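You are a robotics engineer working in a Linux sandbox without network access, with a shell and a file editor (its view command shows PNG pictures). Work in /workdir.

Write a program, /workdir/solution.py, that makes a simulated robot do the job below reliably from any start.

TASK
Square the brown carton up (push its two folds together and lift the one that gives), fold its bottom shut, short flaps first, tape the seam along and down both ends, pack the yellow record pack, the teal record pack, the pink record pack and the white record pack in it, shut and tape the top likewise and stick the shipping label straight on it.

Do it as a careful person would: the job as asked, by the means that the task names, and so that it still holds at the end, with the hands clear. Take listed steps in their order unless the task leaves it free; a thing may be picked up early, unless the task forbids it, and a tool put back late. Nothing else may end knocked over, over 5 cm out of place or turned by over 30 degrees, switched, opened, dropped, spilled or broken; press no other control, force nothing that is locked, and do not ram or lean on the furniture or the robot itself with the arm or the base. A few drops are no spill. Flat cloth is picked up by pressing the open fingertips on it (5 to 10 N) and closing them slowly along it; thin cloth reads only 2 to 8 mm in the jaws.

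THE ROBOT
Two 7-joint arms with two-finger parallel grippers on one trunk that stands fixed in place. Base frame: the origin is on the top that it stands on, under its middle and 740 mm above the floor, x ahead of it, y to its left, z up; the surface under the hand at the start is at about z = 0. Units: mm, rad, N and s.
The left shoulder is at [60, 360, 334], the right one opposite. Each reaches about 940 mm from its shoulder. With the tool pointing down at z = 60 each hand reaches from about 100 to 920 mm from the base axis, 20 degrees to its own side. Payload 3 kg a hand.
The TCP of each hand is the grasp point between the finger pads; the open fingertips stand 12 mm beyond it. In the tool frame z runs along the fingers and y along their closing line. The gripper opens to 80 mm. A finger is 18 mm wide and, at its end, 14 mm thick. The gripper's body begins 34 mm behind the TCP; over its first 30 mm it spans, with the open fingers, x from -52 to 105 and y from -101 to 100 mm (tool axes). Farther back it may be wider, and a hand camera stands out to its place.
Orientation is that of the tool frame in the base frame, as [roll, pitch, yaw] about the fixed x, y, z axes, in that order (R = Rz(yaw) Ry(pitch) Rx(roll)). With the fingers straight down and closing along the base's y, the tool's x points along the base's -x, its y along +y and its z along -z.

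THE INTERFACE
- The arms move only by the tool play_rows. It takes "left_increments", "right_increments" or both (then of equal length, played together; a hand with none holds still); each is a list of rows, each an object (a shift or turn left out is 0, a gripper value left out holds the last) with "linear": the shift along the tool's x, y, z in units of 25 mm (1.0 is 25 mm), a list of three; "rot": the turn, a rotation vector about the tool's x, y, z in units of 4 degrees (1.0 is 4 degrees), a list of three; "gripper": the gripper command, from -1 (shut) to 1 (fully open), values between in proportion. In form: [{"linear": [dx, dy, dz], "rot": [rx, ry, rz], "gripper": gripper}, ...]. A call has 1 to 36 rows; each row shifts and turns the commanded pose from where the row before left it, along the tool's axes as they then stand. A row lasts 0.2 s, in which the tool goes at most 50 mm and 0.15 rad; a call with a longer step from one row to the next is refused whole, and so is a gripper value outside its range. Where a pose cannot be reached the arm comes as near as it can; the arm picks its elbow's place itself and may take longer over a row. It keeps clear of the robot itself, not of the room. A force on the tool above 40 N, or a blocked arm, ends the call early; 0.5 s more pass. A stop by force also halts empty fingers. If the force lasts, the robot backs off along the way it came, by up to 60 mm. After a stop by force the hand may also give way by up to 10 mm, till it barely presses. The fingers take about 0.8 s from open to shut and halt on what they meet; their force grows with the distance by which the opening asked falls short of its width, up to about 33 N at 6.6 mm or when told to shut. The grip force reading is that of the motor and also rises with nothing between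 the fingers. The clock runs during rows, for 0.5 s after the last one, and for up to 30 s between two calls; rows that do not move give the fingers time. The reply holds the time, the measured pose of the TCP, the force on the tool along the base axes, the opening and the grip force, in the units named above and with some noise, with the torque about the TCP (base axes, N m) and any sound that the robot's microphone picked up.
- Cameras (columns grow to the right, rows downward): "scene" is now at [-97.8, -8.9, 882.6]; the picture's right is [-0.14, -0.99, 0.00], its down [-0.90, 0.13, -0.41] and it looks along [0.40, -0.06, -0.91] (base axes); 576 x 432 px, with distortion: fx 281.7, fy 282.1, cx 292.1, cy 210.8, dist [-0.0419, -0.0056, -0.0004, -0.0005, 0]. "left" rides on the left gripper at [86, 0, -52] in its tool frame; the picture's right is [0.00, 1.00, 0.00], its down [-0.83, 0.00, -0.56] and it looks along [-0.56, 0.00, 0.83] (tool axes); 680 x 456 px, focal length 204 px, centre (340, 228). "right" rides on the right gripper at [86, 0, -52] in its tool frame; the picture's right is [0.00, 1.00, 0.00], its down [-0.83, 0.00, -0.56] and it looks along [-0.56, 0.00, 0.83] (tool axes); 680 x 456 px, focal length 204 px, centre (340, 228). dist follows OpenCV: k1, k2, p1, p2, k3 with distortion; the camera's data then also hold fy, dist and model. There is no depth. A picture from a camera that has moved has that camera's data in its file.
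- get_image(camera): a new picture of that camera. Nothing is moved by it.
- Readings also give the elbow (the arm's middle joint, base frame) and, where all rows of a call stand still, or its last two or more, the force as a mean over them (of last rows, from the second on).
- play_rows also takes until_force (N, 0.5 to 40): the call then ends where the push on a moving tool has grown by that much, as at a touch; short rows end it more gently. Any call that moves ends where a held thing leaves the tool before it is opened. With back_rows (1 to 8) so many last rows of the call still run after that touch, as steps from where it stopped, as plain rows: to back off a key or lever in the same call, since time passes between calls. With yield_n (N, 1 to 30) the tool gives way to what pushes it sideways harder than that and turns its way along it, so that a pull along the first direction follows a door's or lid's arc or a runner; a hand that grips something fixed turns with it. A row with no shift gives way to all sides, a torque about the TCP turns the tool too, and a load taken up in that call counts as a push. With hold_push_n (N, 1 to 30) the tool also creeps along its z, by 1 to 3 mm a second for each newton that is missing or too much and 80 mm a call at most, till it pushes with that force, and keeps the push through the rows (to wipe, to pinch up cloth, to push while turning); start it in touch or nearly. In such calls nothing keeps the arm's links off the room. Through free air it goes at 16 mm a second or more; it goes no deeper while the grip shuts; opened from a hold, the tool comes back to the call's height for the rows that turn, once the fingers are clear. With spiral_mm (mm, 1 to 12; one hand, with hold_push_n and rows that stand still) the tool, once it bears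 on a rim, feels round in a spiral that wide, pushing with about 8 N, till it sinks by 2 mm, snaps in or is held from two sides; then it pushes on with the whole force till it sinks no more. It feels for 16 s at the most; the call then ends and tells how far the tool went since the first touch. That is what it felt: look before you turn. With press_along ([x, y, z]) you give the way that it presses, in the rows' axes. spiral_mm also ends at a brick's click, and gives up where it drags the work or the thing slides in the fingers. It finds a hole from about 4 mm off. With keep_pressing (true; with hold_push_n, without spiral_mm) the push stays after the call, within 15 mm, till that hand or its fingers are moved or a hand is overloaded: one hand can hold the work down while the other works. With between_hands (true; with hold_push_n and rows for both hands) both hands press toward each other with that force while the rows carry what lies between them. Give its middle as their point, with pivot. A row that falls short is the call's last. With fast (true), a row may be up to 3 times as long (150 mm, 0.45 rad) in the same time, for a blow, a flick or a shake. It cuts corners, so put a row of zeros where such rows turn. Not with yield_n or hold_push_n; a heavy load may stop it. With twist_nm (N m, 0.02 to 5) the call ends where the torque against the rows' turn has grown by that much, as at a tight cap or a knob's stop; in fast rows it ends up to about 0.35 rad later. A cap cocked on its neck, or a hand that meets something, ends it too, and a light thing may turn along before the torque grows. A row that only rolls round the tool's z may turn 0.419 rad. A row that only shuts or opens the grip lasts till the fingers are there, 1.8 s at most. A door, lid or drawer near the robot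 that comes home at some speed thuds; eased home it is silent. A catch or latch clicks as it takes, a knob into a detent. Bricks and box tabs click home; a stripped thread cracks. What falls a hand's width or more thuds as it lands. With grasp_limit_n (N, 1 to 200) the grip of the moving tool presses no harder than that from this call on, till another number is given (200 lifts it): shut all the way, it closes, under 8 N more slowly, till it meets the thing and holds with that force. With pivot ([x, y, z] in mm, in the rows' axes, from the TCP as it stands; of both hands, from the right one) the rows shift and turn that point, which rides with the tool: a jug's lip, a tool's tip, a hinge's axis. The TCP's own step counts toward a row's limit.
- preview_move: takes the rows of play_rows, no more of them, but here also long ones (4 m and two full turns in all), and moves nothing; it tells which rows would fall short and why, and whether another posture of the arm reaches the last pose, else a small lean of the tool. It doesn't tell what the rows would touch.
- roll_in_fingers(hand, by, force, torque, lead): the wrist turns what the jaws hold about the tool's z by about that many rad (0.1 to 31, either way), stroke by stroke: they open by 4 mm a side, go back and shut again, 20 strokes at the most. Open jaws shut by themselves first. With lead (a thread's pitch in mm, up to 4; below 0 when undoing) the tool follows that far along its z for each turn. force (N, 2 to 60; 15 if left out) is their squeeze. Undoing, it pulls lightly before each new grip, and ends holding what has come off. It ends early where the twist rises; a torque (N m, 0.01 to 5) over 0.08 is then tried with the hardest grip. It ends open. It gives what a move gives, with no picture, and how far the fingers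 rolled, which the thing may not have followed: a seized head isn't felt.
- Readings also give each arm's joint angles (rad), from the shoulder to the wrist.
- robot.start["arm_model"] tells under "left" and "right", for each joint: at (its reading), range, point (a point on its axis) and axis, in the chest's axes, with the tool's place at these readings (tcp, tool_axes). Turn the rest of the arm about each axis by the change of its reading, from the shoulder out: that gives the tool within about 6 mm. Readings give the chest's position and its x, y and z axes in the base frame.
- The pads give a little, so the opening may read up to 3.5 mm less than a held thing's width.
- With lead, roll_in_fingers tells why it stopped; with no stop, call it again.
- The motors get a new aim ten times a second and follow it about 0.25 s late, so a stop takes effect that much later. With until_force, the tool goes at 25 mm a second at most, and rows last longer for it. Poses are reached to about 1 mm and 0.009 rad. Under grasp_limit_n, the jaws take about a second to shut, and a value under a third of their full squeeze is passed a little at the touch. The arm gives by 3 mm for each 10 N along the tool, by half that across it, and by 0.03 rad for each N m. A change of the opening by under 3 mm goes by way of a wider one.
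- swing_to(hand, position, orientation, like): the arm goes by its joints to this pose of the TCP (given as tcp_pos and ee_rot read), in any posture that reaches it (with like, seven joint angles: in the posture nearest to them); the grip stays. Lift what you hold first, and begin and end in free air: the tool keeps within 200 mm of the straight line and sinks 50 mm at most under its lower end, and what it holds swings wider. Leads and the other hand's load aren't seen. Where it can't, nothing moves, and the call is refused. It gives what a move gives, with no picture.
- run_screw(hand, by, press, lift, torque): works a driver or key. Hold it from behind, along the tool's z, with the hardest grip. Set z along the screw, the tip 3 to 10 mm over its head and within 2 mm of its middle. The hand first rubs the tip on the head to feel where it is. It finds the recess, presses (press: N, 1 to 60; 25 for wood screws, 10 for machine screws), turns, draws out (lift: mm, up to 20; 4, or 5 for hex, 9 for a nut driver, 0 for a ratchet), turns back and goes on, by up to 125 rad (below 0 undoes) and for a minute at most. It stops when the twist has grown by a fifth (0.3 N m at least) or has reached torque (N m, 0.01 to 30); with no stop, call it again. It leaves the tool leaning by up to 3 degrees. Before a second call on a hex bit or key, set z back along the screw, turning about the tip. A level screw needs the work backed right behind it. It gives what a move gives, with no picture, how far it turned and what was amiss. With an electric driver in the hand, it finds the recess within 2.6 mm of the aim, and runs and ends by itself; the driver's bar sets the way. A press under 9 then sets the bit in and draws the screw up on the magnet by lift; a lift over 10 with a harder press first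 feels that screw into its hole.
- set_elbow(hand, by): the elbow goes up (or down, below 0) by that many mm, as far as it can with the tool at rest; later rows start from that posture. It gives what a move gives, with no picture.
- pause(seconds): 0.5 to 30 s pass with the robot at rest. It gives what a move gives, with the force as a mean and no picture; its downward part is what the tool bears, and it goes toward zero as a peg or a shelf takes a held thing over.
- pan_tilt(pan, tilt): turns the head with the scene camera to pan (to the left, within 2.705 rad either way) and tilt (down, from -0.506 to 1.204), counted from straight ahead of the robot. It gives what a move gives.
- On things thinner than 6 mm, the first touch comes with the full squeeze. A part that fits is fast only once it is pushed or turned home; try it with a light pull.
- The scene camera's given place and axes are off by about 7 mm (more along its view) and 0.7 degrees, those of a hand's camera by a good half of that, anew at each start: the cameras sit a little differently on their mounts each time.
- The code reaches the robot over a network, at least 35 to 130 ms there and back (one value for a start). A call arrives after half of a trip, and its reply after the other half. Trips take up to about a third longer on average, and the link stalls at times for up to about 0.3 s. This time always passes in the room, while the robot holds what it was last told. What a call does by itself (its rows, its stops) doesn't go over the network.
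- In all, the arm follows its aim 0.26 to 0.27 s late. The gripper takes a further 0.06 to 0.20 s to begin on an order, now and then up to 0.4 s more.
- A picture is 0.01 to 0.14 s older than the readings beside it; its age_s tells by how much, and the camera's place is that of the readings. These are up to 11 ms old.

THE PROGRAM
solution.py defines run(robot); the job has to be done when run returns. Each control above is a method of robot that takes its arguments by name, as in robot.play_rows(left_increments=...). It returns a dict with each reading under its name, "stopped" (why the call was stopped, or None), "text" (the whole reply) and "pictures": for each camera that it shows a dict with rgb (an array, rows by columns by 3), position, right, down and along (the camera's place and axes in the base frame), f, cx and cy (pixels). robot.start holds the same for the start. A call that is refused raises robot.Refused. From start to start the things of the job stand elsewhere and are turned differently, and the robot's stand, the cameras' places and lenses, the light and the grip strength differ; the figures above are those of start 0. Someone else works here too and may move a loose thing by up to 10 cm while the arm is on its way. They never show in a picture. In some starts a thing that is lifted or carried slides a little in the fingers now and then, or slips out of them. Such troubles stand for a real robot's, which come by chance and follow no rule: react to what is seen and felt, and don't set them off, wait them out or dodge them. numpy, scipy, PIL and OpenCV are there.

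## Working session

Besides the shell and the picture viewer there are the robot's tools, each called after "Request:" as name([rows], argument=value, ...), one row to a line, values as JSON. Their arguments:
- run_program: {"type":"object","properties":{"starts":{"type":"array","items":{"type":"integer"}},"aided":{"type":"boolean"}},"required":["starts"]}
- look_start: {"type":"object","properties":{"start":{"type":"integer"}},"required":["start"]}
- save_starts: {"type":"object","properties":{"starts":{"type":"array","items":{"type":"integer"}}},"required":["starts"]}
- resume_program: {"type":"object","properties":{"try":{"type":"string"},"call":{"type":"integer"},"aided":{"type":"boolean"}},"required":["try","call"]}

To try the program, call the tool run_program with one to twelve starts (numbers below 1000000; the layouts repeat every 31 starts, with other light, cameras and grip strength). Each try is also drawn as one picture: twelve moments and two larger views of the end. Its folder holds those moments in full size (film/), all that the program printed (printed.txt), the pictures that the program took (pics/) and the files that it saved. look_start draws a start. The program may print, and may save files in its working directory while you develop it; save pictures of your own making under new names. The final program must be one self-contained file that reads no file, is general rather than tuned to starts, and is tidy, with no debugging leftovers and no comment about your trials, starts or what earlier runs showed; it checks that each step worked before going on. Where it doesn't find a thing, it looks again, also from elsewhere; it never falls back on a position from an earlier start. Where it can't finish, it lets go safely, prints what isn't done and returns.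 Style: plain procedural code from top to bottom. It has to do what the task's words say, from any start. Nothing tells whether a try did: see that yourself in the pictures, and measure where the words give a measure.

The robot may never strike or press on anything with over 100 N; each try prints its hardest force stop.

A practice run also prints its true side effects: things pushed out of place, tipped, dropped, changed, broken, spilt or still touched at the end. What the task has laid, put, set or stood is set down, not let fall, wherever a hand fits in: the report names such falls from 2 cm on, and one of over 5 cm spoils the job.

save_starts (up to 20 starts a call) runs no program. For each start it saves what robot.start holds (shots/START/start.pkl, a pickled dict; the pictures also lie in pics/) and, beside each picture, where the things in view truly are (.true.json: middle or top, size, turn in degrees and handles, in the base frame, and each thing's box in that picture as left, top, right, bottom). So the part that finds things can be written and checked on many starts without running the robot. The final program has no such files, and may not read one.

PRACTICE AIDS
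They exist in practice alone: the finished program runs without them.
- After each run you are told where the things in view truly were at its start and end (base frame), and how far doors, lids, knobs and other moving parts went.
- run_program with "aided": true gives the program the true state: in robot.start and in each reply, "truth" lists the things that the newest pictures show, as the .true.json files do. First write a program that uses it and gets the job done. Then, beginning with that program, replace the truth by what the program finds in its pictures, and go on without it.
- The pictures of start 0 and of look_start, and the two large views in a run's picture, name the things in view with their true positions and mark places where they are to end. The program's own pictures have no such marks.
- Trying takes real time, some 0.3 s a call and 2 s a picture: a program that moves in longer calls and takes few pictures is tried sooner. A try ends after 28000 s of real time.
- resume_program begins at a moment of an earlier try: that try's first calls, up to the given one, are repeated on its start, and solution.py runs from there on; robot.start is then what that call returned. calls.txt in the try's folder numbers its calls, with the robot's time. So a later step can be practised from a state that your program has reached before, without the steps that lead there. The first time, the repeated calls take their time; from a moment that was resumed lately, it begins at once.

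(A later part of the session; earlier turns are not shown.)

```bash
cd /workdir; cat src/a_base.py src/b_arm.py
```

```text
"""Squares the carton up, tapes its bottom, packs the four record packs, tapes its top and labels it.

Lengths are in mm and angles in degrees, but joint angles in rad.  A pose is a pair (position, axes),
and a way is a list of poses.
"""
import re

import cv2
import numpy as np
from scipy.spatial.transform import Rotation

L, R, SCENE = 'left', 'right', 'scene'
X, Y, Z = np.eye(3)
PACKS = ('yellow', 'teal', 'pink', 'white')

STATE = {}   # the robot, its newest readings and what has been measured
AIM = {}     # hand -> its commanded pose
LOAD = {}    # hand -> balls (x, y, z, radius in the tool frame) round what it carries
THINGS = {}  # name -> box round a thing that the arms have to keep clear of
HEARD = []   # sounds that the microphone has picked up


class Trouble(Exception):
    """A step did not work."""


class Slipped(Trouble):
    """What a hand held has left it."""


# ---------------------------------------------------------------- geometry

def vec(*numbers):
    return np.array(numbers, float)


def unit(v):
    return v / np.linalg.norm(v, axis=-1, keepdims=True)


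def length(v):
    return np.linalg.norm(v, axis=-1)


def sin(angle):
    return np.sin(np.radians(angle))


def cos(angle):
    return np.cos(np.radians(angle))


def rot(axis, angle):
    return Rotation.from_rotvec(np.multiply.outer(np.radians(angle), axis)).as_matrix()


def azimuth(v):
    return np.degrees(np.arctan2(v[1], v[0]))


def wrapped(angle, period=360):
    return (angle + period / 2) % period - period / 2


def frame(z, x):
    """Axes with this z, and with x as near to the given one as it can be."""
    z = unit(z)
    x = unit(x - z * (x @ z))
    return np.column_stack([x, np.cross(z, x), z])


def leaning(out, lean, camera):
    """Tool axes with the fingers down, the wrist leant toward out and the hand camera on the given side."""
    return frame(-Z * cos(lean) - out * sin(lean), camera)


def touching(point, normal, axes, opening=0):
    """The pose in which the fingertips, centred on the point, just touch the plane through it."""
    depth = 9 * abs(normal @ axes[:, 0]) + (opening / 2 + 14) * abs(normal @ axes[:, 1])
    return point - 12 * axes[:, 2] + depth * normal, axes


def viewing(eye, target, up):
    """The pose that puts the hand camera at eye, looking at the target."""
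    view = frame(target - eye, up)
    axes = view @ rot(Y, 34.3)
    return eye - axes @ vec(86, 0, -52), axes


def box(centre, size, axes=np.eye(3)):
    return dict(centre=vec(*centre), half=vec(*size) / 2, axes=axes)


def gap(centres, radii, block):
    """Distances from balls to a box."""
    d = np.abs((centres - block['centre']) @ block['axes']) - block['half']
    return length(np.maximum(d, 0)) + np.minimum(d.max(-1), 0) - radii


def apart(centres, radii, centres2, radii2):
    """The least distance between two sets of balls."""
    return (length(centres[..., :, None, :] - centres2[..., None, :, :]) - radii[:, None] - radii2).min((-1, -2))


def between(a, b, count):
    """So many poses, evenly spaced after a and ending with b."""
    turn = Rotation.from_matrix(a[1].T @ b[1]).as_rotvec()
    shares = np.arange(1, count + 1)[:, None] / count
    return list(zip(a[0] + shares * (b[0] - a[0]), a[1] @ Rotation.from_rotvec(shares * turn).as_matrix()))


def steps(a, b, stride, turn):
    """How many steps of at most stride mm and turn rad lead from pose a to pose b."""
    need = max(length(b[0] - a[0]) / stride, Rotation.from_matrix(a[1].T @ b[1]).magnitude() / turn)
    return max(1, int(np.ceil(need - 1e-6)))


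def in_step(ways, stride=24, turn=0.11):
    """The hands' ways cut into short steps that they take together."""
    fine = {hand: way[:1] for hand, way in ways.items()}
    for poses in list(zip(*ways.values()))[1:]:
        count = max(steps(fine[hand][-1], pose, stride, turn) for hand, pose in zip(ways, poses))
        for hand, pose in zip(ways, poses):
            fine[hand] += between(fine[hand][-1], pose, count)
    return fine


def both(poses):
    """A way for each hand, from a list of {hand: pose}."""
    return {hand: [pose[hand] for pose in poses] for hand in (L, R)}


def script(moves):
    """One way for each hand from a row of moves; a hand that a move leaves out holds still."""
    ways = {L: [], R: []}
    for move in moves:
        count = len(next(iter(move.values())))
        for hand in ways:
            ways[hand] += move.get(hand, ways[hand][-1:] * count)
    return ways


# ---------------------------------------------------------------- readings and straight moves

def other(hand):
    return L if hand == R else R


def measured(hand):
    now = STATE['readings']
    return vec(*now[hand + '_tcp_pos']), Rotation.from_euler('xyz', now[hand + '_ee_rot']).as_matrix()


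def force(hand):
    now = STATE['readings']
    return vec(*now.get(hand + '_mean force', now[hand + '_ft_force']))


def width(hand):
    return STATE['readings'][hand + '_width']


def joints(hand):
    return vec(*STATE['readings'][hand + '_joint angles'])


def command(name, **arguments):
    """Calls a control that moves the robot, and tells why it was stopped ('' if it was not)."""
    reply = STATE['readings'] = getattr(STATE['robot'], name)(**arguments)
    HEARD.extend(re.findall(r'\w+', reply.get('heard') or ''))
    stopped = reply['stopped'] or ''
    if stopped:
        AIM.update({hand: measured(hand) for hand in (L, R)})
    if 'left the tool' in stopped:
        raise Slipped('it slipped out of the fingers')
    return stopped


def rows(way, opening):
    result = []
    for (p, axes), (p2, axes2) in zip(way, way[1:]):
        turn = np.degrees(Rotation.from_matrix(axes.T @ axes2).as_rotvec())
        result.append({'linear': ((p2 - p) @ axes / 25).tolist(), 'rot': (turn / 4).tolist()})
        if opening is not None:
            result[-1]['gripper'] = opening / 40 - 1
    return result


def play(ways, grips=None, stride=45, turn=0.14, rest=0, retries=0, **options):
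    """Moves the hands together along their ways, and then holds still for rest rows.

    After a stop by force it creeps on past that place, so many times.
    """
    ways = in_step({hand: [AIM[hand]] + way + way[-1:] * rest for hand, way in ways.items()}, stride, turn)
    count = len(next(iter(ways.values())))
    for first in range(0, count - 1, 36):
        before = dict(AIM)
        part = {hand: way[first:first + 37] for hand, way in ways.items()}
        increments = {hand + '_increments': rows(way, (grips or {}).get(hand)) for hand, way in part.items()}
        stopped = command('play_rows', **increments, **options)
        if stopped and retries:
            row = re.search(r'row (\d+)', stopped)
            onward = min(first + (int(row[1]) - 1 if row else 36), count - 1)
            remaining = {hand: ways.get(hand, [before[hand]] * count)[onward:] for hand in (L, R)}
            play({hand: way[:3] for hand, way in remaining.items()}, grips, 1.5, turn, 0, retries - 1)
            return play({hand: way[3:] or way[-1:] for hand, way in remaining.items()},
                        grips, stride, turn, rest, retries - 1)
        if stopped:
            raise Trouble(stopped)
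        if any('out of reach' in key for key in STATE['readings']):
            AIM.update({hand: measured(hand) for hand in ways})
            raise Trouble('a pose was out of reach')
        for hand, way in part.items():
            AIM[hand] = (measured(hand)[0], way[-1][1]) if 'hold_push_n' in options else way[-1]


def go(hand, *poses, grip=None, **options):
    play({hand: list(poses) or [AIM[hand]]}, {hand: grip}, **options)


def moved(pose, shift):
    return pose[0] + shift, pose[1]


def shift(hand, by, **options):
    go(hand, moved(AIM[hand], by), **options)


def feel(shifts, newtons, stride=1.5):
    """Shifts the hands slowly until they meet something, and tells whether they did."""
    start = dict(AIM)
    ways = in_step({hand: [start[hand], moved(start[hand], by)] for hand, by in shifts.items()}, stride)
    stopped = command('play_rows', until_force=newtons,
                      **{hand + '_increments': rows(way, None) for hand, way in ways.items()})
    for hand, by in shifts.items():
        if not stopped:
            AIM[hand] = ways[hand][-1]
        elif "row's line" in stopped:
            AIM[hand] = moved(start[hand], unit(by) * ((measured(hand)[0] - start[hand][0]) @ unit(by)))
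    return bool(stopped)


def bear_down(hand, newtons, weight=0):
    """Raises or lowers the hand till it presses down with that force, and tells by how much it did."""
    start = AIM[hand][0]
    for _ in range(6):
        excess = force(hand)[2] + weight - newtons
        if abs(excess) < 1.5:
            return AIM[hand][0] - start
        shift(hand, Z * np.clip(excess / 2.5, -2.5, 2.5), stride=1.3, rest=3, retries=1)
    raise Trouble('the carton is not where the hand should press on it')


def settle(*hands):
    """Takes out what is left between the commanded poses and the measured ones."""
    ways = {hand: [AIM[hand]] for hand in hands}
    AIM.update({hand: measured(hand) for hand in hands})
    play(ways)


# ---------------------------------------------------------------- the arms: postures and swings

LOWEST = vec(-2.862, -1.728, -2.862, 0.105, -2.862, -0.576, -3.648)
HIGHEST = vec(2.862, 1.728, 2.862, 3.037, 2.862, 3.124, 2.077)
EASY = vec(0, 0, 0, 2.3, 0, 1.2, -0.8)
ASIDE = {L: vec(-1.4, -0.1, 0, 2.1, 0, 1.15, -0.6), R: vec(-1.5, -0.5, 0, 2.2, 0, 1.4, -0.6)}
SHOULDER = {L: vec(60, 360, 334), R: vec(60, -360, 334)}
SIGN = {L: -1, R: 1}
UPPER_ARM, FOREARM, WRIST = vec(82.5, 0, 316), vec(-82.5, 0, 384), vec(-88, 0, 207)
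FIXED = [box((0, 0, 450), (50, 50, 900)), box((0, 0, 25), (110, 110, 50)), box((0, 0, 75), (190, 46, 30)),
         box((300, -150, -20), (900, 1600, 40))]  # the head's post, its foot, its bracket and the table


def ball_rows(*strings):
    """Balls (link, x, y, z, radius) from strings of them (link, first centre, last centre, radius, count)."""
    return np.array([(link, *centre, radius) for link, first, last, radius, count in strings
                     for centre in np.linspace(first, last, count)])


BODY = ball_rows(
    (6, (0, 47, 3), (0, 56, -30), 9, 3), (6, (0, -47, 3), (0, -56, -30), 9, 3),
    (6, (0, -82, -54), (0, 82, -54), 21, 7), (6, (0, -80, -90), (0, 80, -90), 22, 5), (6, (0, 0, -85), 0, 32, 1),
    (6, (-36, 0, -65), 0, 21, 1), (6, (93, 0, -66), 0, 20, 1), (6, (60, 0, -87), 0, 8, 1),
    (6, (-45, 45, -138), 0, 24, 1), (6, (0, 0, -135), (0, 0, -255), 46, 4),
    (4, (0, -5, 0), (0, 75, 0), 50, 3), (4, (0, 85, -50), (0, 60, -160), 32, 3),
    (4, (0, 0, -200), (0, 0, -310), 56, 3), (3, (0, -55, 0), (0, 55, 0), 58, 3),
    (2, (0, 0, 250), (0, 0, 90), 58, 3), (0, (0, -65, 0), (0, 65, 0), 60, 3), (0, (0, 0, -100), (0, 0, -300), 62, 4))
AT_PALM, AT_WRIST, AT_FOREARM, AT_UPPER_ARM, AT_SHOULDER, AT_BASE = 6, 27, 30, 39, 42, 45  # where parts begin in BODY


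def about_z(angle):
    c, s, o = np.cos(angle), np.sin(angle), np.zeros_like(angle)
    return np.stack([c, -s, o, s, c, o, o, o, o + 1], -1).reshape(np.shape(angle) + (3, 3))


def about_y(angle):
    c, s, o = np.cos(angle), np.sin(angle), np.zeros_like(angle)
    return np.stack([c, o, s, o, o + 1, o, -s, o, c], -1).reshape(np.shape(angle) + (3, 3))


def links(hand, q):
    """Origins and axes of the seven links in the postures q; the last link is the tool."""
    axes = [np.eye(3)]
    for k in range(7):
        axes.append(axes[-1] @ (about_y(q[..., k]) if k % 2 else about_z(SIGN[hand] * q[..., k])))
    elbow = SHOULDER[hand] + axes[3] @ UPPER_ARM
    wrist = elbow + axes[4] @ FOREARM
    shoulder = np.broadcast_to(SHOULDER[hand], elbow.shape)
    origins = [shoulder, shoulder, shoulder, elbow, wrist, wrist, wrist + axes[6] @ WRIST]
    return np.stack(origins, -2), np.stack(axes[1:], -3)


def tool(hand, q):
    origins, axes = links(hand, q)
    return origins[..., 6, :], axes[..., 6, :, :]


def balls(hand, q, body=BODY):
    origins, axes = links(hand, q)
    k = body[:, 0].astype(int)
    return origins[..., k, :] + (axes[..., k, :, :] @ body[:, 1:4, None])[..., 0], body[:, 4]


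def postures(hand, pose):
    """Postures, all somewhat different, that put the tool in this pose."""
    q7 = np.linspace(LOWEST[6], HIGHEST[6], 230)
    flange = pose[1] @ about_z(-SIGN[hand] * q7)
    back = np.einsum('nji,nj->ni', flange, SHOULDER[hand] - pose[0] + flange @ WRIST)
    a, b = length(UPPER_ARM), length(FOREARM)
    found = []
    with np.errstate(invalid='ignore'):
        q4 = np.arccos((length(back) ** 2 - a * a - b * b) / (2 * a * b)) + np.arccos(UPPER_ARM @ FOREARM / (a * b))
        folded = -FOREARM - about_y(-q4) @ UPPER_ARM
        for wrist_side in (1, -1):
            q6 = wrist_side * np.arccos(folded[:, 2] / length(back[:, ::2])) - np.arctan2(back[:, 0], back[:, 2])
            q6 = wrapped(q6 - 1.3, 2 * np.pi) + 1.3
            turned = np.einsum('nij,nj->ni', about_y(q6), back)
            q5 = wrapped(np.arctan2(0, folded[:, 0]) - np.arctan2(turned[:, 1], turned[:, 0]), 2 * np.pi)
            upper = flange @ about_y(-q6) @ about_z(-q5) @ about_y(-q4)
            for side in (1, -1):
                q1 = np.arctan2(side * upper[:, 1, 2], side * upper[:, 0, 2])
                q2 = side * np.arccos(np.clip(upper[:, 2, 2], -1, 1))
                q3 = np.arctan2(side * upper[:, 2, 1], -side * upper[:, 2, 0])
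                found.append(np.stack([SIGN[hand] * q1, q2, SIGN[hand] * q3, q4, SIGN[hand] * q5, q6, q7], 1))
    found = np.vstack(found)
    kept = np.empty((0, 7))
    for q in found[((found > LOWEST + 0.02) & (found < HIGHEST - 0.02)).all(1)]:
        if (np.abs(kept - q).max(1) > 0.12).all():
            kept = np.vstack([kept, q])
    return kept


def trace(hand, starts, way):
    """The postures (step, start, joint) through which the arm follows the way, moving its joints the least."""
    result = [np.atleast_2d(starts)]
    for p, wanted in in_step({hand: way}, 25, 0.12)[hand][1:]:
        q = result[-1]
        for _ in range(3):
            origins, axes = links(hand, q)
            spins = np.where(np.arange(7)[:, None] % 2, axes[..., 1], SIGN[hand] * axes[..., 2])
            jacobian = np.concatenate([np.cross(spins, origins[:, 6:] - origins) / 1000, spins], -1)
            error = np.hstack([(p - origins[:, 6]) / 1000, np.cross(axes[:, 6], wanted, axis=-2).sum(-1) / 2])
            normal = jacobian.swapaxes(1, 2) @ jacobian + 1e-5 * np.eye(6)
            q = q + (jacobian @ np.linalg.solve(normal, error[..., None]))[..., 0]
        result.append(q)
    return np.array(result)


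def room():
    return FIXED + list(THINGS.values())


def strain(hand, traced, work=(), alone=False):
    """For each start of a trace, how near it comes to joint limits and to things (1 is about touching).

    The hand and wrist may enter the boxes in work.  If alone, the other arm counts only with its base.
    """
    slack = np.minimum(traced - LOWEST, HIGHEST - traced).min((0, 2)).clip(-1)
    slack[np.abs(np.diff(traced, axis=0, prepend=traced[:1])).max((0, 2)) > 0.5] = -1
    c, r = balls(hand, traced)
    c2, r2 = balls(other(hand), joints(other(hand)), BODY[AT_BASE if alone else AT_PALM:])

    def nearest(first, last, blocks):
        return [gap(c[..., first:last, :], r[first:last], block).min((0, 2)) for block in blocks]

    palm = np.min(nearest(AT_PALM, AT_WRIST, room()), 0)
    arm = np.min(nearest(AT_WRIST, AT_BASE, room()) + nearest(AT_FOREARM + 3, AT_BASE, work), 0)
    arm = np.minimum(arm, apart(c[..., AT_WRIST:AT_BASE, :], r[AT_WRIST:AT_BASE], c2, r2).min(0))
    own = apart(c[..., :AT_FOREARM, :], r[:AT_FOREARM], c[..., AT_UPPER_ARM:, :], r[AT_UPPER_ARM:]).min(0)
    inward = (SIGN[hand] * (links(hand, traced)[0][..., 3, 1] - SHOULDER[hand][1])).max(0)
    stretch = 0.55 - traced[..., 3].min(0).clip(0)
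    return (np.exp(-palm / 3) + np.exp(-slack / 0.04) + np.exp(-arm / 12) + np.exp(-own / 12) + np.exp(stretch / 0.08)
            + ((inward - 60).clip(0) / 400) ** 2 + 0.03 * length(traced[0] - EASY))


def ranked(hand, way, work=(), alone=False):
    """(strain, posture) for the postures in which the way can be begun, the best one first."""
    starts = postures(hand, way[0])
    if not len(starts):
        return [(np.inf, None)]
    costs = strain(hand, trace(hand, starts, way), work, alone) + 0.02 * length(starts - joints(hand))
    return [(costs[k], starts[k]) for k in np.argsort(costs)]


def clearance(hand, q, blocks):
    """How much room the arm and its load have in the postures q."""
    load = np.insert(LOAD.get(hand, np.empty((0, 4))), 0, 6, axis=1)
    c, r = balls(hand, q, np.vstack([load, BODY]))
    near, far, end = (len(load) + k for k in (AT_FOREARM, AT_UPPER_ARM, AT_SHOULDER))
    gaps = [gap(c[..., :end, :], r[:end], block).min(-1) for block in blocks]
    gaps.append(apart(c[..., :end, :], r[:end], *balls(other(hand), joints(other(hand)))) - 30)
    gaps.append(apart(c[..., :near, :], r[:near], c[..., far:, :], r[far:]) - 15)
    return np.min(gaps + [100 * q[..., 3] - 40], 0)


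def route(hand, goal, blocks, seed):
    """Postures from the present one to the goal, with free straight moves of the joints between them."""
    start = joints(hand)
    ends = clearance(hand, np.array([start, goal]), blocks) - 3
    random = np.random.default_rng(seed)

    def reach(a, b):
        q = np.linspace(a, b, int(np.abs(b - a).max() / 0.07) + 2)
        need = np.minimum(ends[0] + 25 * length(q - start), ends[1] + 25 * length(q - goal)).clip(max=35)
        for k in range(0, len(q), 12):
            tight = clearance(hand, q[k:k + 12], blocks) < need[k:k + 12]
            if tight.any():
                return q[:k + np.argmax(tight)], False
        return q, True

    def shortened(path):
        short = [start]
        while len(path) > 1:
            path = path[next(k for k in range(len(path) - 1, 0, -1) if k == 1 or reach(path[0], path[k])[1]):]
            short.append(path[0])
        return short

    def grow(tree, q):
        branch = min(tree, key=lambda path: np.sum((path[-1] - q) ** 2))
        free, arrived = reach(branch[-1], q)
        tree += [branch + [k] for k in (free if arrived else free[:-2])[:0:-8][::-1]]
        return arrived

    if reach(start, goal)[1]:
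        return [start, goal]
    trees, found = [[[start]], [[goal]]], []
    for k in range(500):
        scatter = random.normal(0, min(0.3 + k / 60, 1.1), 7)
        grow(trees[k % 2], np.clip(start + (goal - start) * random.uniform() + scatter, LOWEST + 0.2, HIGHEST - 0.2))
        if grow(trees[1 - k % 2], trees[k % 2][-1][-1]):
            found.append(shortened(trees[0][-1] + trees[1][-1][-2::-1]))
            trees = [[[start]], [[goal]]]
        if found and k + 10 * len(found) > 50:
            break
    if not found:
        raise Trouble('there is no free way for the %s arm' % hand)
    path = min(found, key=lambda path: length(np.diff(path, axis=0)).sum())
    for share in (1, 0.5, 0.3):
        for k in range(1, len(path) - 1):
            for joint in np.eye(7):
                q = path[k] + share * joint * ((path[k - 1] + path[k + 1]) / 2 - path[k])
                if reach(q, path[k - 1])[1] and reach(q, path[k + 1])[1]:
                    path[k] = q
    return shortened(path)


def legs(hand, a, b):
    """The move from posture a to b, cut into swings in which the tool keeps near to a straight line."""
    p = tool(hand, np.linspace(a, b, 20))[0]
    if length(p - np.linspace(p[0], p[-1], 20)).max() < 160 and p[:, 2].min() > min(p[0, 2], p[-1, 2]) - 35:
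        return [b]
    return legs(hand, a, (a + b) / 2) + legs(hand, (a + b) / 2, b)


def swing(hand, q, blocks, halvings=2):
    """Swings the arm into a posture and tells whether it got there.  A refused swing is halved, or done by rows."""
    pose = tool(hand, q)
    try:
        stopped = command('swing_to', hand=hand, position=pose[0].tolist(), like=q.tolist(),
                          orientation=Rotation.from_matrix(pose[1]).as_euler('xyz').tolist())
    except STATE['robot'].Refused:
        way = list(zip(*tool(hand, np.linspace(joints(hand), q, 6))))
        traced = trace(hand, joints(hand), way)[:, 0]
        free = clearance(hand, traced, blocks)
        within = np.all((traced > LOWEST + 0.02) & (traced < HIGHEST - 0.02))
        if not (within and np.abs(traced[-1] - q).max() < 0.25 and free.min() > min(25, free[0] - 5, free[-1] - 5)):
            halves = (joints(hand) + q) / 2, q
            return halvings > 0 and all(swing(hand, half, blocks, halvings - 1) for half in halves)
        go(hand, *way[1:], stride=30, turn=0.1)
    else:
        if stopped:
            raise Trouble(stopped)
        AIM[hand] = pose if steps(pose, measured(hand), 6, 0.04) == 1 else measured(hand)
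    return np.abs(joints(hand) - q).max() < 0.3


def travel(hand, goal, work=()):
    """Takes the arm to a posture, round everything that is in the way."""
    blocks = room() + list(work)
    if np.abs(joints(hand) - goal).max() < 0.02:
        return
    for seed in range(3):
        path = route(hand, goal, blocks, seed)
        if all(swing(hand, q, blocks) for a, b in zip(path, path[1:]) for q in legs(hand, a, b)):
            return
    raise Trouble('the %s arm does not get into its posture' % hand)


def take_best(options, work):
    """Travels to the best of the options (strain, {hand: posture}, result) that can be reached; gives its result."""
    failed = []
    for cost, goals, result in sorted(options, key=lambda option: option[0]):
        if cost > 4 or len(failed) > 2:
            break
        if any(np.abs(goals[hand] - q).max() < 0.6 for hand, q in failed):
            continue
        try:
            for hand in sorted(goals, key=lambda hand: clearance(hand, goals[hand], []) < 10):
                travel(hand, goals[hand], work)
            return result
        except Slipped:
            raise
        except Trouble:
            failed.append((hand, goals[hand]))
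    raise Trouble('no posture of the arms reaches there')


def hop(hand, *ways, work=(), alone=False):
    """Takes the arm to the beginning of the way that it can follow best, and tells which one that is."""
    return take_best([(cost, {hand: q}, k) for k, way in enumerate(ways)
                      for cost, q in ranked(hand, way, work, alone)], work)


def hop_both(ways, work=()):
    """Takes both arms to the beginnings of their ways, in postures in which they keep clear of each other."""
    ways = in_step(ways)
    starts, costs, bodies = {}, {}, {}
    for hand in (L, R):
        good = ranked(hand, ways[hand], work, alone=True)
        if good[0][1] is None:
            raise Trouble('the %s arm does not reach there' % hand)
        good = good[:max(4, sum(cost < good[0][0] + 0.3 for cost, _ in good))]
        costs[hand], starts[hand] = zip(*good[::len(good) // 20 + 1])
        bodies[hand] = balls(hand, trace(hand, np.array(starts[hand]), ways[hand])[::2], BODY[AT_PALM:AT_SHOULDER])
    options = []
    for a, left in enumerate(starts[L]):
        gaps = apart(bodies[L][0][:, a, None], bodies[L][1], *bodies[R]).min(0)
        options += [(costs[L][a] + costs[R][b] + np.exp(-gaps[b] / 10), {L: left, R: right}, None)
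                    for b, right in enumerate(starts[R])]
    take_best(options, work)
```

```bash
cd /workdir; cat src/d_job.py
```

```text
# ---------------------------------------------------------------- making room

PACK_BALLS = np.array([(x, 0, z, 24) for x in (-74, -25, 25, 74) for z in (10, 60, 110, 154)])


def survey():
    """Finds everything on the table."""
    see_start()
    travel(L, ASIDE[L])
    hop(R, [viewing(vec(320, -170, 420), vec(300, -170, 0), -X)])
    middle = look(R)
    hop(R, [viewing(vec(300, -640, 400), vec(230, -620, 0), -X)])
    see_table(middle + look(R, SCENE))


def over_pack(pack, up=0):
    x = pack['axes'][:, 0]
    return vec(*pack['centre'][:2], 172 + up), frame(-Z, x * np.sign(x @ (SHOULDER[R] - pack['centre'])))


def take_pack(name, plan, work=()):
    """Grips a pack and gives the rest of its way.  plan(pack) lists the ways that it may go, from above it on."""
    for _ in range(4):
        k = hop(R, *plan(THINGS[name]), work=work)
        if not see_pack(name, look(R)):
            continue
        go(R, moved(plan(THINGS[name])[k][1], 40 * Z), grip=48, rest=1)
        if see_pack(name, look(R)):
            way = plan(THINGS[name])[k]
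            go(R, moved(way[1], 32 * Z), way[1], stride=16)
            go(R, grip=0)
            if 24 < width(R) < 37:
                del THINGS[name]
                LOAD[R] = PACK_BALLS
                return way[2:]
            go(R, grip=48)
        shift(R, 70 * Z)
    raise Trouble('the %s pack cannot be gripped' % name)


def free_spot(name):
    """A place on the right of the table where a pack can stand out of the way."""
    foot = np.array([(u, 0, 40) for u in range(-80, 81, 20)])
    grid = np.array([(x, y, 0) for x in range(-200, 100, 4) for y in range(-780, -600, 10)])
    spots = STATE['corner'] + grid @ STATE['table'].T
    for yaw in (90, 60, 120, 0):
        axes = STATE['table'] @ rot(Z, yaw)
        free = (gap(spots, 125, THINGS['wall']) > 0) & (length((spots - SHOULDER[R])[:, :2]) > 360)
        for thing in THINGS.keys() - {name}:
            free &= gap(spots[:, None] + foot @ axes.T, 16, THINGS[thing]).min(1) > (27 if thing in PACKS else 15)
        if free.any():
            return box(spots[free][np.argmax(spots[free] @ vec(1, -1.5, 0))] + 92 * Z, (184, 32, 184), axes)
    raise Trouble('there is no free place for the %s pack' % name)


def park(name):
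    """Stands a pack aside, because the carton needs its place."""
    passing = vec(400, -120, 400), frame(-Z, rot(Z, -120) @ X)

    def plan(pack):
        high = moved(over_pack(pack, 220), max(290 - pack['centre'][0], 0) * X)
        return [[over_pack(pack, 110), over_pack(pack), over_pack(pack, 20), high, passing]]

    def cost(way):
        return strain(R, trace(R, joints(R), [AIM[R]] + way))[0]

    goal = free_spot(name)
    go(R, *take_pack(name, plan))
    spot, axes = over_pack(goal)
    spin = (azimuth(axes[:, 0]) - azimuth(passing[1][:, 0])) % 180
    halfway = vec(min(430, STATE['corner'][0]), -480, 400)
    ways = [[(p, rot(Z, share * angle) @ passing[1]) for p, share in ((halfway, 0.5), (spot + 220 * Z, 1),
                                                                       (spot + 22 * Z, 1))]
            for angle in (spin - 180, spin)]
    if min(map(cost, ways)) > 0.2:
        command('set_elbow', hand=R, by=400)
    go(R, *min(ways, key=cost))
    see_held_pack(name)
    if not feel({R: -28 * Z}, 4):
        raise Trouble('the %s pack does not meet the table' % name)
    let_go(R, 44)
    THINGS[name] = goal
    shift(R, 70 * Z)


def let_go(hand, opening):
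    go(hand, grip=opening, rest=2)
    LOAD.pop(hand, None)


# ---------------------------------------------------------------- squaring the carton up

def squaring_place():
    """Where the flat carton's left fold is to lie, left of the leaflet, and the direction to its right fold."""
    ahead, left = STATE['table'][:, 0], STATE['table'][:, 1]
    fold = STATE['corner'] + 470 * left
    return fold + ahead * (355 - fold[0]) / ahead[0], -left


def dragging(fold, u):
    """The way of the left hand that drags the flat carton round the leaflet to the squaring place."""
    goal, u2 = squaring_place()
    ahead = np.cross(Z, u2)
    spin = wrapped(azimuth(u2) - azimuth(u))
    middle, end = fold + 195 * u, goal + 195 * u2
    half = 197 * (cos(spin) + abs(sin(spin)))
    first, second = middle, end
    if (middle - end) @ u2 > 45:
        first, second = (p + ahead * min(0, (STATE['corner'] - p) @ ahead - reach - 10)
                         for p, reach in ((middle - (half - 150) * u2, half), (end, 200)))
    way = []
    for p, angle in ((middle, 0), (first, 0), ((2 * first + second) / 3, spin / 2), ((first + 2 * second) / 3, spin),
                     (second, spin), (end, spin)):
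        along = rot(Z, angle) @ u
        p = p - 110 * along + 80 * np.cross(Z, along)
        axes = rot(along, -np.clip((450 - p[0]) / 3.5, 0, 40)) @ frame(-Z, np.cross(along, Z))
        way.append((p + 12 * Z - axes @ vec(-9, 0, 12), axes))
    return [moved(way[0], 80 * Z)] + way


def drag():
    """Drags the flat carton to where both hands can get at its folds."""
    goal, u2 = squaring_place()
    for _ in range(5):
        see_flat(look(SCENE))
        fold, u = STATE['flat']
        if length(fold + 390 * u - goal - 390 * u2) < 45 and length(fold - goal) < 25 and abs((fold - goal) @ u) < 18:
            return
        hop(L, dragging(fold, u))
        if not see_flat(look(L, SCENE)):
            continue
        way = dragging(*STATE['flat'])
        go(L, moved(way[1], 8 * Z), grip=80)
        if not feel({L: -13 * Z}, 3):
            raise Trouble('the flat carton is not under the hand')
        for p, axes in way[1:]:
            down = -(AIM[L][1] + axes)[2]
            go(L, (vec(*p[:2], AIM[L][0][2] + (AIM[L][1] - axes)[2] @ vec(-9, 0, 12)), axes),
               stride=25, turn=0.05, rest=2, hold_push_n=11, press_along=unit(down).tolist())
        shift(L, 100 * Z)
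        STATE['flat'] = goal, u2
        travel(L, ASIDE[L])
    raise Trouble('the flat carton does not follow the hand')


def at_folds(crease, u, angle, push, rise=0, tilt=None):
    """Hand poses with a fingertip's edge in each fold of the carton, opened by angle about its lower crease."""
    tilt = np.interp(angle, (12, 40, 134), (0, 18, 62)) if tilt is None else tilt
    poses = {}
    for hand, side, wall, slope, spare in ((L, -u, 210, tilt, 8), (R, u, 180, angle - tilt, 12)):
        axes = leaning(side, min(angle - slope + spare * max(0, 1 - angle / 90), 45, 24 + 1.6 * slope), side)
        tip = crease + wall * (cos(slope) * side + sin(slope) * Z) - push * side + rise * Z
        poses[hand] = tip - axes @ vec(-9, 0, 11.8), axes
    return poses


def square():
    """Pushes the folds together, lifts the right one, and bends the carton past square since it springs back."""
    def bending(squeeze):
        return ([(angle, np.interp(angle, (10, 35, 90, 134), (squeeze, 2.5, 1.5, -2)))
                 for angle in (2, 4, 7, 10, 13, 17, 22, 28, 35, 45, 55, 65, 78, 90, 102, 114, 125, 134)]
                + [(angle, 0, 0, tilt) for angle, tilt in ((118, 52), (104, 40), (94, 28), (90, 17), (86, 7))])

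    def ways(stages):
        return both([{hand: moved(pose, bias[hand]) for hand, pose in at_folds(crease, u, *stage).items()}
                     for stage in stages])

    bias = {L: 0 * Z, R: 0 * Z}
    stayed = False
    for _ in range(4):
        fold, u = STATE['flat']
        crease = fold + 210 * u + 20 * np.cross(Z, u) + 4 * Z
        if stayed:
            break
        hop_both(ways([(2, -12, 60), (2, -12)] + bending(7)))
        stayed = see_flat(look(L, R, SCENE))
    play(ways([(2, -12, 12)]), {L: 0, R: 0})
    settle(L, R)
    play(ways([(2, -9)]), stride=4, rest=2)
    bias = {hand: (AIM[hand][0] - measured(hand)[0]) * Z for hand in (L, R)}
    if not feel({L: 20 * u, R: -20 * u}, 5):
        raise Trouble('the hands do not meet the folds')
    for hand, pose in at_folds(crease, u, 2, 0).items():
        bias[hand] += u * ((AIM[hand][0] - pose[0]) @ u)
    play(ways([(2, -2), (2, 7)]), stride=2, rest=2)
    stages = bending(7 + np.clip((25 - (force(R) - force(L)) @ u / 2) / 2.8, -2, 4))
    play(ways(stages[:7]), stride=4, turn=0.05)
    play(ways(stages[7:18]), stride=10, turn=0.05, rest=6)
    play(ways(stages[18:]), stride=10, turn=0.05)
    play({L: [moved(AIM[L], -12 * u - 8 * Z)], R: [moved(AIM[R], 15 * u + 5 * Z)]}, stride=3)
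    play({L: [moved(AIM[L], -70 * u + 60 * Z)], R: [moved(AIM[R], 60 * u + 20 * Z)]}, {L: 80, R: 80})
    STATE['lying'] = fold + 114 * u + 94 * Z, u
    see_lying(look(L, R, SCENE))


# ---------------------------------------------------------------- carrying the carton between both hands

def at_walls(centre, u, roll, lean, half):
    """Hand poses with the open fingertips on the two end walls, the cameras rolled about u from straight up."""
    x = rot(u, roll) @ Z
    return {hand: touching(centre + half * out, out, frame(-out * cos(lean) - x * sin(lean), x))
            for hand, out in ((L, -u), (R, u))}


def turning_place():
    return vec(370, (STATE['corner'] + STATE['table'] @ vec(0, 135, 0))[1], 0), -STATE['table'][:, 1]


def working_place():
    return vec(min(310, STATE['corner'][0] - 112), 50, 0), -Y


def carton(flaps, wide=190):
    """A box round the upright carton, with flaps that stand so high."""
    rim, u = STATE['rim']
    return box((*rim[:2], (rim[2] + flaps) / 2), (220, wide, rim[2] + flaps), rot(Z, azimuth(u)))


def carry(plan, see):
    """Takes the carton by its end walls and sets it down elsewhere.

    plan() gives a box round it and the stages (centre, direction, roll, lean) of its way.
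    """
    def ways(stages, half):
        return [at_walls(*stage, half) for stage in stages]

    for _ in range(3):
        block, stages = plan()
        hop_both(both(ways([(stages[0][0] + 25 * Z, *stages[0][1:])], 165) + ways(stages[:1], 128)
                      + ways(stages, 109) + ways(stages[-1:], 150)), [block])
        if see(look(L, R, SCENE)):
            break
    stages = plan()[1]
    play(both(ways(stages[:1], 128)), {L: 80, R: 80}, stride=20, rest=1)
    for half in (106, 104, 102):
        play(both(ways(stages[:1], half)), stride=3, rest=2)
        if (force(R) - force(L)) @ stages[0][1] / 2 > 5:
            break
    else:
        raise Trouble('the carton is not between the hands')
    play(both(ways(stages[1:-1], half)), stride=25, turn=0.08, rest=2)
    if (force(R) - force(L)) @ stages[-1][1] / 2 < 2:
        raise Trouble('the carton has left the hands')
    play(both(ways(stages[-1:], half)), stride=3, rest=1)
    play(both(ways(stages[-1:], 150)), stride=8)


def stand_up():
    """Stands the squared carton on its top flaps at the working place."""
    spot, w = turning_place()
    goal, end = working_place()
    end = rot(Z, 4) @ end

    def plan():
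        centre, u = STATE['lying']
        stages = [(centre, u, 40, 0), (centre + 12 * Z, u, 40, 0)]
        stages += [(spot + (197 * sin(a) + 94 * cos(a) + 12) * Z, w, 40 - a, 0) for a in range(0, 91, 15)]
        stages += [(p, end, -50, 24) for p in (vec(goal[0], spot[1], 209), goal + 209 * Z, goal + 196 * Z)]
        return box(centre, (230, 394, 188), rot(Z, azimuth(u))), stages

    carry(plan, see_lying)
    STATE['rim'] = goal + 297 * Z, end


def turn_over():
    """Stands the carton on its taped bottom."""
    spot, w = turning_place()
    goal, end = working_place()

    def plan():
        rim, u = STATE['rim']
        stages = [(rim - 123 * Z, u, 90, -15), (rim - 108 * Z, u, 90, -15), (vec(rim[0], spot[1], 220), w, 90, -15)]
        stages += [(spot + 220 * Z, w, roll, 0) for roll in range(90, -91, -30)]
        stages += [(p, end, -90, 15) for p in (vec(goal[0], spot[1], 160), goal + 137 * Z, goal + 124 * Z)]
        return carton(2), stages

    carry(plan, lambda pictures: see_upright(pictures, 90, 90, 90))
    STATE['rim'] = goal + 208 * Z, end


# ---------------------------------------------------------------- folding flaps
# rim is the middle between the long flaps' hinges and u runs along them, to the right.
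# A flap's angle is 0 where it stands upright and 90 where it is shut.

def on_flap(hinge, out, angle, radius, off):
    """A point over a flap's outer face, and the face's normal."""
    normal = out * cos(angle) + Z * sin(angle)
    return hinge + radius * (Z * cos(angle) - out * sin(angle)) + (2 + off) * normal, normal


def at_short_flaps(rim, u, angle, off=0, radius=59):
    far = np.cross(Z, u)
    return {hand: touching(*on_flap(rim + 107 * out - 12 * far - 4 * Z, out, angle, radius - angle / 12, off),
                           rot(Z, 33 * SIGN[hand]) @ leaning(out, 43, -far)) for hand, out in ((L, -u), (R, u))}


def on_short_flaps(rim, u, up):
    far = np.cross(Z, u)
    return touching(rim - 68 * far + (up - 2) * Z, Z, leaning(far, 17, -far), 80)


def from_the_right(u, angle=0):
    splayed = min(angle, 0) / 70
    return rot(Z, 25 + 25 * splayed) @ leaning(u, 60 + 5 * splayed, u) @ rot(Z, 15 * splayed)


def at_far_flap(rim, u, angle, off=0, up=0):
    far = np.cross(Z, u)
    hinge = rim + 91.5 * far + 81 * u + up * Z
    return touching(*on_flap(hinge, far, angle, 77 - abs(angle) / 7, off), from_the_right(u, angle))


def behind_wall(rim, u, off=0, up=0):
    far = np.cross(Z, u)
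    return touching(rim + (93.5 + off) * far + 70 * u + (up - 20) * Z, far, from_the_right(u))


def at_near_flap(rim, u, angle, off=0, up=0):
    near = np.cross(u, Z)
    axes = leaning(near, max(angle, 0) / 6, near)
    hinge = rim + 91.5 * near + (-20 if top_up(rim) else 48) * u
    if angle >= 0:
        point = on_flap(hinge, near, angle, 72, off)[0]
    else:
        point = on_flap(hinge, near, angle, 92, 0)[0] - 20 * Z + off * near
    return point + up * Z - axes @ vec(-9, 0, 12), axes


def astride(rim, u, angle, off=0, up=0):
    """The left hand's fingers on either side of the seam, one of them on the near flap at this angle."""
    near = np.cross(u, Z)
    out = rot(Z, 45) @ near
    axes = leaning(out, 25, out)
    point = on_flap(rim + 91.5 * near - 38 * u, near, angle, 60, off)[0]
    return point + up * Z - axes @ vec(np.interp(angle, (50, 70), (-9, 9)), 40, 12), axes


def beside_seam(rim, u, up):
    near = np.cross(u, Z)
    return touching(rim + 80 * near + (2 + up) * Z, Z, leaning(near, 16, near))


def top_up(rim):
    return bool(rim[2] < 250)


def shutting(rim, u):
    """The moves that shut the four upper flaps, creasing each of them, and leave the left hand on them."""
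    first, last = (-70, 94) if top_up(rim) else (0, 98)
    fold = [*range(first, 81, 10), 84, 86, 88, 90]
    return dict(
        ready=both([at_short_flaps(rim, u, 0, 60), at_short_flaps(rim, u, 0, 8)]),
        fold_short=both([at_short_flaps(rim, u, a) for a in (*range(0, 81, 10), *range(86, last + 1, 2))]),
        leave=both([at_short_flaps(rim, u, a) for a in (85, 70, 55)] + [at_short_flaps(rim, u, 20, 45, 92)]),
        over={L: [on_short_flaps(rim - 100 * u, u, 125), on_short_flaps(rim, u, 125), on_short_flaps(rim, u, 60)],
              R: [at_far_flap(rim + 70 * u, u, 0, -30, 50), at_far_flap(rim + 60 * u, u, first, 20),
                  at_far_flap(rim, u, first, 20)]},
        hold={L: [on_short_flaps(rim, u, up) for up in (4, 2, 0, -2)]},
        fold_far={R: [at_far_flap(rim, u, a) for a in fold + [92]]},
        spring={R: [at_far_flap(rim, u, a) for a in (70, 50, 30, 20)]},
        out={L: [on_short_flaps(rim, u, 125), at_near_flap(rim, u, first, 15, 40 - first)],
             R: [behind_wall(rim, u, 15, 60), behind_wall(rim, u, 15)]},
        brace={L: [at_near_flap(rim, u, first, 12)], R: [behind_wall(rim, u)]},
        fold_near={L: [at_near_flap(rim, u, a) for a in fold[:-1] + [89]]},
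        change={L: [at_near_flap(rim, u, a) for a in (70, 50, 30)]
                + [at_near_flap(rim, u, 20, 0, 40), astride(rim, u, 20, 10, 50)],
                R: [behind_wall(rim, u)] * 3 + [behind_wall(rim, u, 15), behind_wall(rim, u, 15, 60)]},
        again={R: [at_far_flap(rim + 8 * u, u, a) for a in (15, 30, 50, 70, 82, 85, 88, 90, 92)]},
        press={L: [astride(rim, u, a) for a in (15, 30, 50, 70, 82, 85, 88, 90)] + [astride(rim, u, 90, -2)]},
        away={R: [at_far_flap(rim + 8 * u, u, 90, 4), at_far_flap(rim + 40 * u, u, 90, 20),
                  at_far_flap(rim + 80 * u + 30 * np.cross(Z, u), u, 90, 70)]})


def shut():
    """Folds the upper flaps shut, the short ones first.  The left hand stays on them."""
    open_at, creased_at = (-69, 25) if top_up(STATE['rim'][0]) else (0, 47)
    for _ in range(3):
        rim, u = STATE['rim']
        later = {L: [astride(rim, u, 90, 12), beside_seam(rim, u, 12), beside_seam(rim, u, 0)]}
        hop_both(script([*shutting(rim, u).values(), later]), [carton(92), carton(38, 190 - 180 * sin(open_at))])
        if see_upright(look(L, R, SCENE), 0, open_at, open_at):
            break
    flaps = dict(over=(51, open_at, open_at), brace=(86, open_at, creased_at), again=(87, creased_at, creased_at),
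                 press=(90, creased_at, 90))
    for name in shutting(*STATE['rim']):
        if name in flaps:
            see_upright(look(L, R, SCENE), *flaps[name])
        play(shutting(*STATE['rim'])[name], dict(ready={L: 0, R: 0}, over={L: 80}).get(name), retries=2,
             stride=25 if name in ('ready', 'leave', 'over', 'out', 'change', 'away') else 8,
             rest=12 if name.startswith('fold') else 2)
    if abs(bear_down(L, 9)[2]) > 6:
        raise Trouble('the flaps do not lie flat')


def in_long_flaps(rim, u, angle, off=0, up=0):
    """Hand poses with the shut fingertips on the inside of the long flaps, these being bent outward by angle."""
    return {hand: touching(*on_flap(rim + 91.5 * out - 20 * u + up * Z, -out, angle, 74 - angle / 10, off),
                           leaning(out, max(6 - angle / 10, -3), out))
            for hand, out in ((L, np.cross(u, Z)), (R, np.cross(Z, u)))}


def splay():
    """Bends the long top flaps outward, so that a hand can set the packs right down in the carton."""
    def ways(stages):
        return both([in_long_flaps(*STATE['rim'], *stage) for stage in stages])

    outward = [(angle,) for angle in (*range(0, 121, 10), 124, 127, 130)]
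    for _ in range(3):
        hop_both(ways([(0, 10, 60), (0, 10)] + outward), [carton(92)])
        if see_upright(look(L, R, SCENE), 0, 0, 0):
            break
    play(ways([(0, 10, 60)]), {L: 0, R: 0}, rest=4)
    play(ways([(0, 10)]), stride=10)
    play(ways(outward), stride=7, rest=8, retries=1)
    play(ways([(angle,) for angle in range(120, 69, -10)]), stride=8)
    play({hand: [moved(AIM[hand], 90 * Z)] for hand in (L, R)})
    travel(L, ASIDE[L], [carton(92, 350)])


# ---------------------------------------------------------------- packing

PACK_GRIP = vec(-6, 0, 177), rot(Y, -5) @ frame(-Z, X)  # the tool's pose from the middle of a pack's bottom
SLOTS = ((71, 8), (36, 6.5), (-71, -8), (-17.5, 0))     # how far beyond the middle each pack stands, and its lean


def holding(foot, axes, grip=PACK_GRIP):
    return foot + axes @ grip[0], axes @ grip[1]


def into_slot(slot, lean, grip=PACK_GRIP):
    """The way down into the carton; the pack leans so that a finger fits between it and the wall."""
    rim, u = STATE['rim']
    foot = vec(*rim[:2], 8 + 16 * abs(sin(lean))) - 4 * u
    return [holding(foot + (slot - inward * np.sign(lean)) * np.cross(Z, u) + up * Z,
                    rot(u, lean) @ rot(Z, azimuth(u)), grip) for up, inward in ((315, 12), (28, 12), (10, 0))]


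def stow(name, slot, lean):
    """Stands a pack in the carton."""
    def plan(pack):
        ways = []
        for axes in (pack['axes'], rot(Z, 180) @ pack['axes']):
            spin = wrapped(azimuth(STATE['rim'][1]) - azimuth(axes[:, 0]) - 75) + 75
            ways.append([holding(pack['centre'] + (up - 92) * Z, axes) for up in (100, 0, 215)]
                        + [holding(vec(min(430, STATE['corner'][0]), -450, 240), rot(Z, spin / 3) @ axes),
                           holding(vec(380, -200, 315), rot(Z, spin * 2 / 3) @ axes)] + into_slot(slot, lean))
        return ways

    go(R, *take_pack(name, plan, [carton(92, 350)])[:3])
    see_upright(look(SCENE), 0, -69, -69)
    go(R, into_slot(slot, lean)[0])
    way = into_slot(slot, lean, see_held_pack(name))
    go(R, *way, stride=18)
    if not feel({R: -18 * Z}, 4):
        raise Trouble('the %s pack does not meet the bottom of the carton' % name)
    let_go(R, 39)
    shift(R, 22 * (Z - AIM[R][1][:, 2]), stride=8)
    shift(R, 110 * Z)
    see_upright(look(R), 0, -69, -69)


# ---------------------------------------------------------------- taping
# The gun's x runs along its handle toward the roller, and its z along the roll's axis.

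GUN_GRIP = vec(-42, -17, 7), frame(vec(sin(33), 0, -cos(33)), X)  # the tool's pose in the gun's frame
ROLLER = vec(141, -51, 0)
GUN_BALLS = np.array([(*(vec(*centre) - GUN_GRIP[0]) @ GUN_GRIP[1], radius) for *centre, radius in
                      [(138, -48, 15, 20), (138, -48, -15, 20), (105, -30, 0, 32), (-90, -17, 0, 20), (-140, -17, 0, 20)]
                      + [(36 + 26 * cos(a), 9 + 26 * sin(a), 0, 33) for a in range(0, 360, 60)]])


def over_gun(gun, up, grip=GUN_GRIP):
    return holding(gun['centre'] + up * Z, gun['axes'], grip)


def take_gun():
    for _ in range(4):
        hop(R, [over_gun(THINGS['gun'], up) for up in (70, 0, 100)], work=[carton(2)])
        go(R, grip=50)
        if not see_gun(look(R)):
            continue
        go(R, over_gun(THINGS['gun'], 45))
        settle(R)
        go(R, over_gun(THINGS['gun'], 0), stride=12)
        go(R, grip=0)
        if 15 < width(R) < 28:
            STATE.setdefault('gun place', THINGS['gun'])
            del THINGS['gun']
            LOAD[R] = GUN_BALLS
            return shift(R, 100 * Z, stride=25)
        go(R, grip=50)
        shift(R, 70 * Z)
    raise Trouble('the tape gun cannot be gripped')


def put_gun_back():
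    place = STATE['gun place']
    hop(R, [over_gun(place, up) for up in (90, 0, 70)], work=[carton(2)])
    go(R, over_gun(place, 12, see_held_gun()), stride=15)
    if not feel({R: -20 * Z}, 2.5, 1):
        raise Trouble('the tape gun does not meet the table')
    let_go(R, 50)
    shift(R, 70 * Z, stride=20)
    THINGS['gun'] = place


def on_seam(grip, along, up, lean, beyond=0, roll=0):
    """The hand's pose with the roller's axis at this place over the seam, the gun leaning ahead by lean."""
    rim, u = STATE['rim']
    far = np.cross(Z, u)
    axes = rot(u, roll) @ frame(far, -Z * cos(lean) - u * sin(lean))
    return holding(rim + along * u + beyond * far + (up + 2) * Z - axes @ ROLLER, axes, grip)


def tape():
    """Rolls tape up the left end, along the seam and down the right end, while the left hand holds the flaps."""
    def way(*stages):
        return [on_seam(grip, *stage) for stage in stages]

    see_upright(look(L, R, SCENE), 90, 90, 90)
    take_gun()
    grip = GUN_GRIP
    lead = way((230, 53, 10, 135, 21), (-60, 53, 10, 135, 21), (-130, 40, 5, 40), (-155, 0, 3), (-150, -60, 2))
    begun = lead + way((-118, -60, 2), (-118, 10, 2), (-88, 10, 0))
    whole = begun + way((70, 10, 51), (121, 10, 51), (121, -62, 51), (121, -62, 41), (170, 0, 45))
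    traced = trace(R, postures(R, lead[0]), whole)
    costs = strain(R, traced, alone=True) + strain(R, trace(R, traced[0], begun))
    take_best([(cost, {R: q}, None) for cost, q in zip(costs, traced[0])], [carton(2)])
    go(R, *lead[1:], stride=30, rest=2)
    weight = -force(R)[2]
    grip = see_held_gun()
    HEARD.clear()
    go(R, *way((-128, -60, 2)), stride=8)
    go(R, *way((-110, -60, 2)), stride=2, rest=2)
    go(R, *way((-110, -3, 2), (-110, 5, 2), (-107, 10, 2), (-97, 10, 2), (-88, 9, 0)), stride=4, rest=2, retries=1)
    if 'rip' not in HEARD:
        raise Trouble('the tape does not come off the roll')
    rim, u = STATE['rim']
    go(L, astride(rim, u, 90, 12), beside_seam(rim, u, 12), stride=10)
    go(L, beside_seam(rim, u, -2), stride=2, rest=2, retries=1)
    bear_down(L, 10)
    go(R, *way((-20, 8, 22)), stride=10, rest=2, retries=1)
    lower = bear_down(R, 5, weight)
    go(R, *[moved(pose, lower) for pose in way((70, 7, 51), (105, 7, 51))], stride=10, retries=1)
    go(R, *way((113, 7, 51), (122, 5, 51), (126, -2, 51), (124, -10, 51), (116, -12, 51), (116, -62, 51)), stride=4)
    for lean in (42, 39, 36):
        go(R, *way((116, -62, lean)), stride=3, rest=2)
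        if 'snap' in HEARD:
            break
    else:
        raise Trouble('the tape is not cut')
    go(R, *way((135, -60, 45), (170, 0, 45)), stride=15)
    go(L, beside_seam(rim, u, 20), beside_seam(rim - 60 * u, u, 70))
    travel(L, ASIDE[L], [carton(2)])
    put_gun_back()
    see_upright(look(SCENE), 90, 90, 90)


# ---------------------------------------------------------------- labelling
# A label's place is its middle and the direction from there to the end by which it is taken.

def at_label(middle, free, back, up, slope=38):
    """The hand's pose at the label's corner, the fingers pointing across the label and down by slope."""
    out = np.cross(free, Z)
    return middle + 47 * free + (33 + back) * out + (up - 3) * Z, frame(-out * cos(slope) - Z * sin(slope), -free)


def on_label(middle, free, along, across, up):
    out = np.cross(free, Z)
    side = rot(Z, 35) @ -out
    return touching(middle + along * free + across * out - 8 * side + up * Z, Z, leaning(side, 26, side))


def take_label():
    """Pinches the corner that sticks out of the feeder, lifts the label off and tells which hand has it."""
    def way():
        return [at_label(*STATE['label'], *stage) for stage in ((50, 110), (30, 12), (0, 0), (0, 20), (0, 100), (0, 200))]

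    for _ in range(4):
        travel(R, ASIDE[R], [carton(2)])
        see_label(look(SCENE))
        hand = L if ranked(L, way(), [carton(2)])[0][0] < 0.9 else R
        hop(hand, way(), work=[carton(2)])
        if see_label(look(hand)):
            go(hand, way()[1], grip=46, stride=30)
            if see_label(look(hand)):
                break
            shift(hand, 100 * Z)
        travel(L, ASIDE[L], [carton(2)])
    go(hand, way()[1])
    settle(hand)
    go(hand, way()[2], stride=10, rest=1)
    go(hand, way()[3], grip=0, stride=5, rest=2)
    go(hand, way()[4], stride=10)
    go(hand, way()[5])
    LOAD[hand] = np.array([(x, 0, 35, 40) for x in (20, 80)])
    return hand


def labelling(hand):
    """The moves by which one hand lays the label on the near flap, and the other pins it and wipes it down."""
    rim, u = STATE['rim']
    middle, helper = rim + 47 * np.cross(u, Z) + 2 * Z, other(hand)

    def held(*stages):
        return {hand: [at_label(middle - along * u, -u, back, up, 60) for along, back, up in stages]}

    def pressed(*stages):
        return {helper: [on_label(middle, -u, *stage) for stage in stages]}

    return dict(ready={**held((0, -10, 110)), **pressed((-70, -70, 60))},
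                lay=held((0, -34, 64), (0, -17, 48), (0, -9, 27)),
                pin=pressed((-45, -27, 25), (-45, -27, 6), (-45, -27, 3), (-45, -27, 0), (-45, -27, -2)),
                fix=pressed((-15, -27, -2), (-25, -18, -2)),
                loose=held((0, -8, 32)),
                peel=held((30, 12, 32), (50, 25, 45)),
                away=held((170, 40, 120) if hand == L else (50, 100, 120)),
                wipe=pressed(*[(side * along, across, -2) for side, across in ((1, -27), (-1, -9), (1, 9), (-1, 27))
                               for along in (-46, 46)], (-46, 27, 30)))


def stick_label():
    hand = take_label()
    hop_both(script(labelling(hand).values()), [carton(2)])
    see_upright(look(L, R, SCENE), 90, 90, 90)
    lower = {L: 0 * Z, R: 0 * Z}
    for name, move in labelling(hand).items():
        play({h: [moved(pose, lower[h]) for pose in way] for h, way in move.items()},
             dict(ready={other(hand): 0}, loose={hand: 14}).get(name),
             stride=dict(ready=25, away=25, wipe=10).get(name, 6), rest=2, retries=1)
        if name == 'lay':
            see_laid_label(look(L, R, SCENE))
        if name == 'pin':
            lower[other(hand)] = bear_down(other(hand), 5)
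    LOAD.pop(hand)
    shift(other(hand), 60 * Z)
    for h in (hand, other(hand)):
        travel(h, ASIDE[h], [carton(2)])
    see_laid_label(look(SCENE))


# ---------------------------------------------------------------- the job

def job():
    """(what, step, arguments) for each step, in their order."""
    return ([('finding the things', survey, ())]
            + [('standing the %s pack aside' % name, park, (name,)) for name in reversed(PACKS)]
            + [('dragging the carton into the clear', drag, ()),
               ('squaring the carton up', square, ()),
               ('standing it up', stand_up, ()),
               ('folding the bottom shut', shut, ()),
               ('taping the bottom', tape, ()),
               ('turning the carton over', turn_over, ()),
               ('opening the top', splay, ())]
            + [('packing the %s pack' % name, stow, (name, *slot)) for name, slot in zip(PACKS, SLOTS)]
            + [('folding the top shut', shut, ()),
               ('taping the top', tape, ()),
               ('sticking the label on', stick_label, ())])


def run(robot):
    STATE.update(robot=robot, readings=robot.start)
    AIM.update({hand: measured(hand) for hand in (L, R)})
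    todo = job()
    while todo:
        what, step, arguments = todo[0]
        try:
            step(*arguments)
        except Trouble as trouble:
            print('Stopped at %s: %s.' % (what, trouble))
            print('Not done:', '; '.join(what for what, _, _ in todo))
            return
        todo.pop(0)
```

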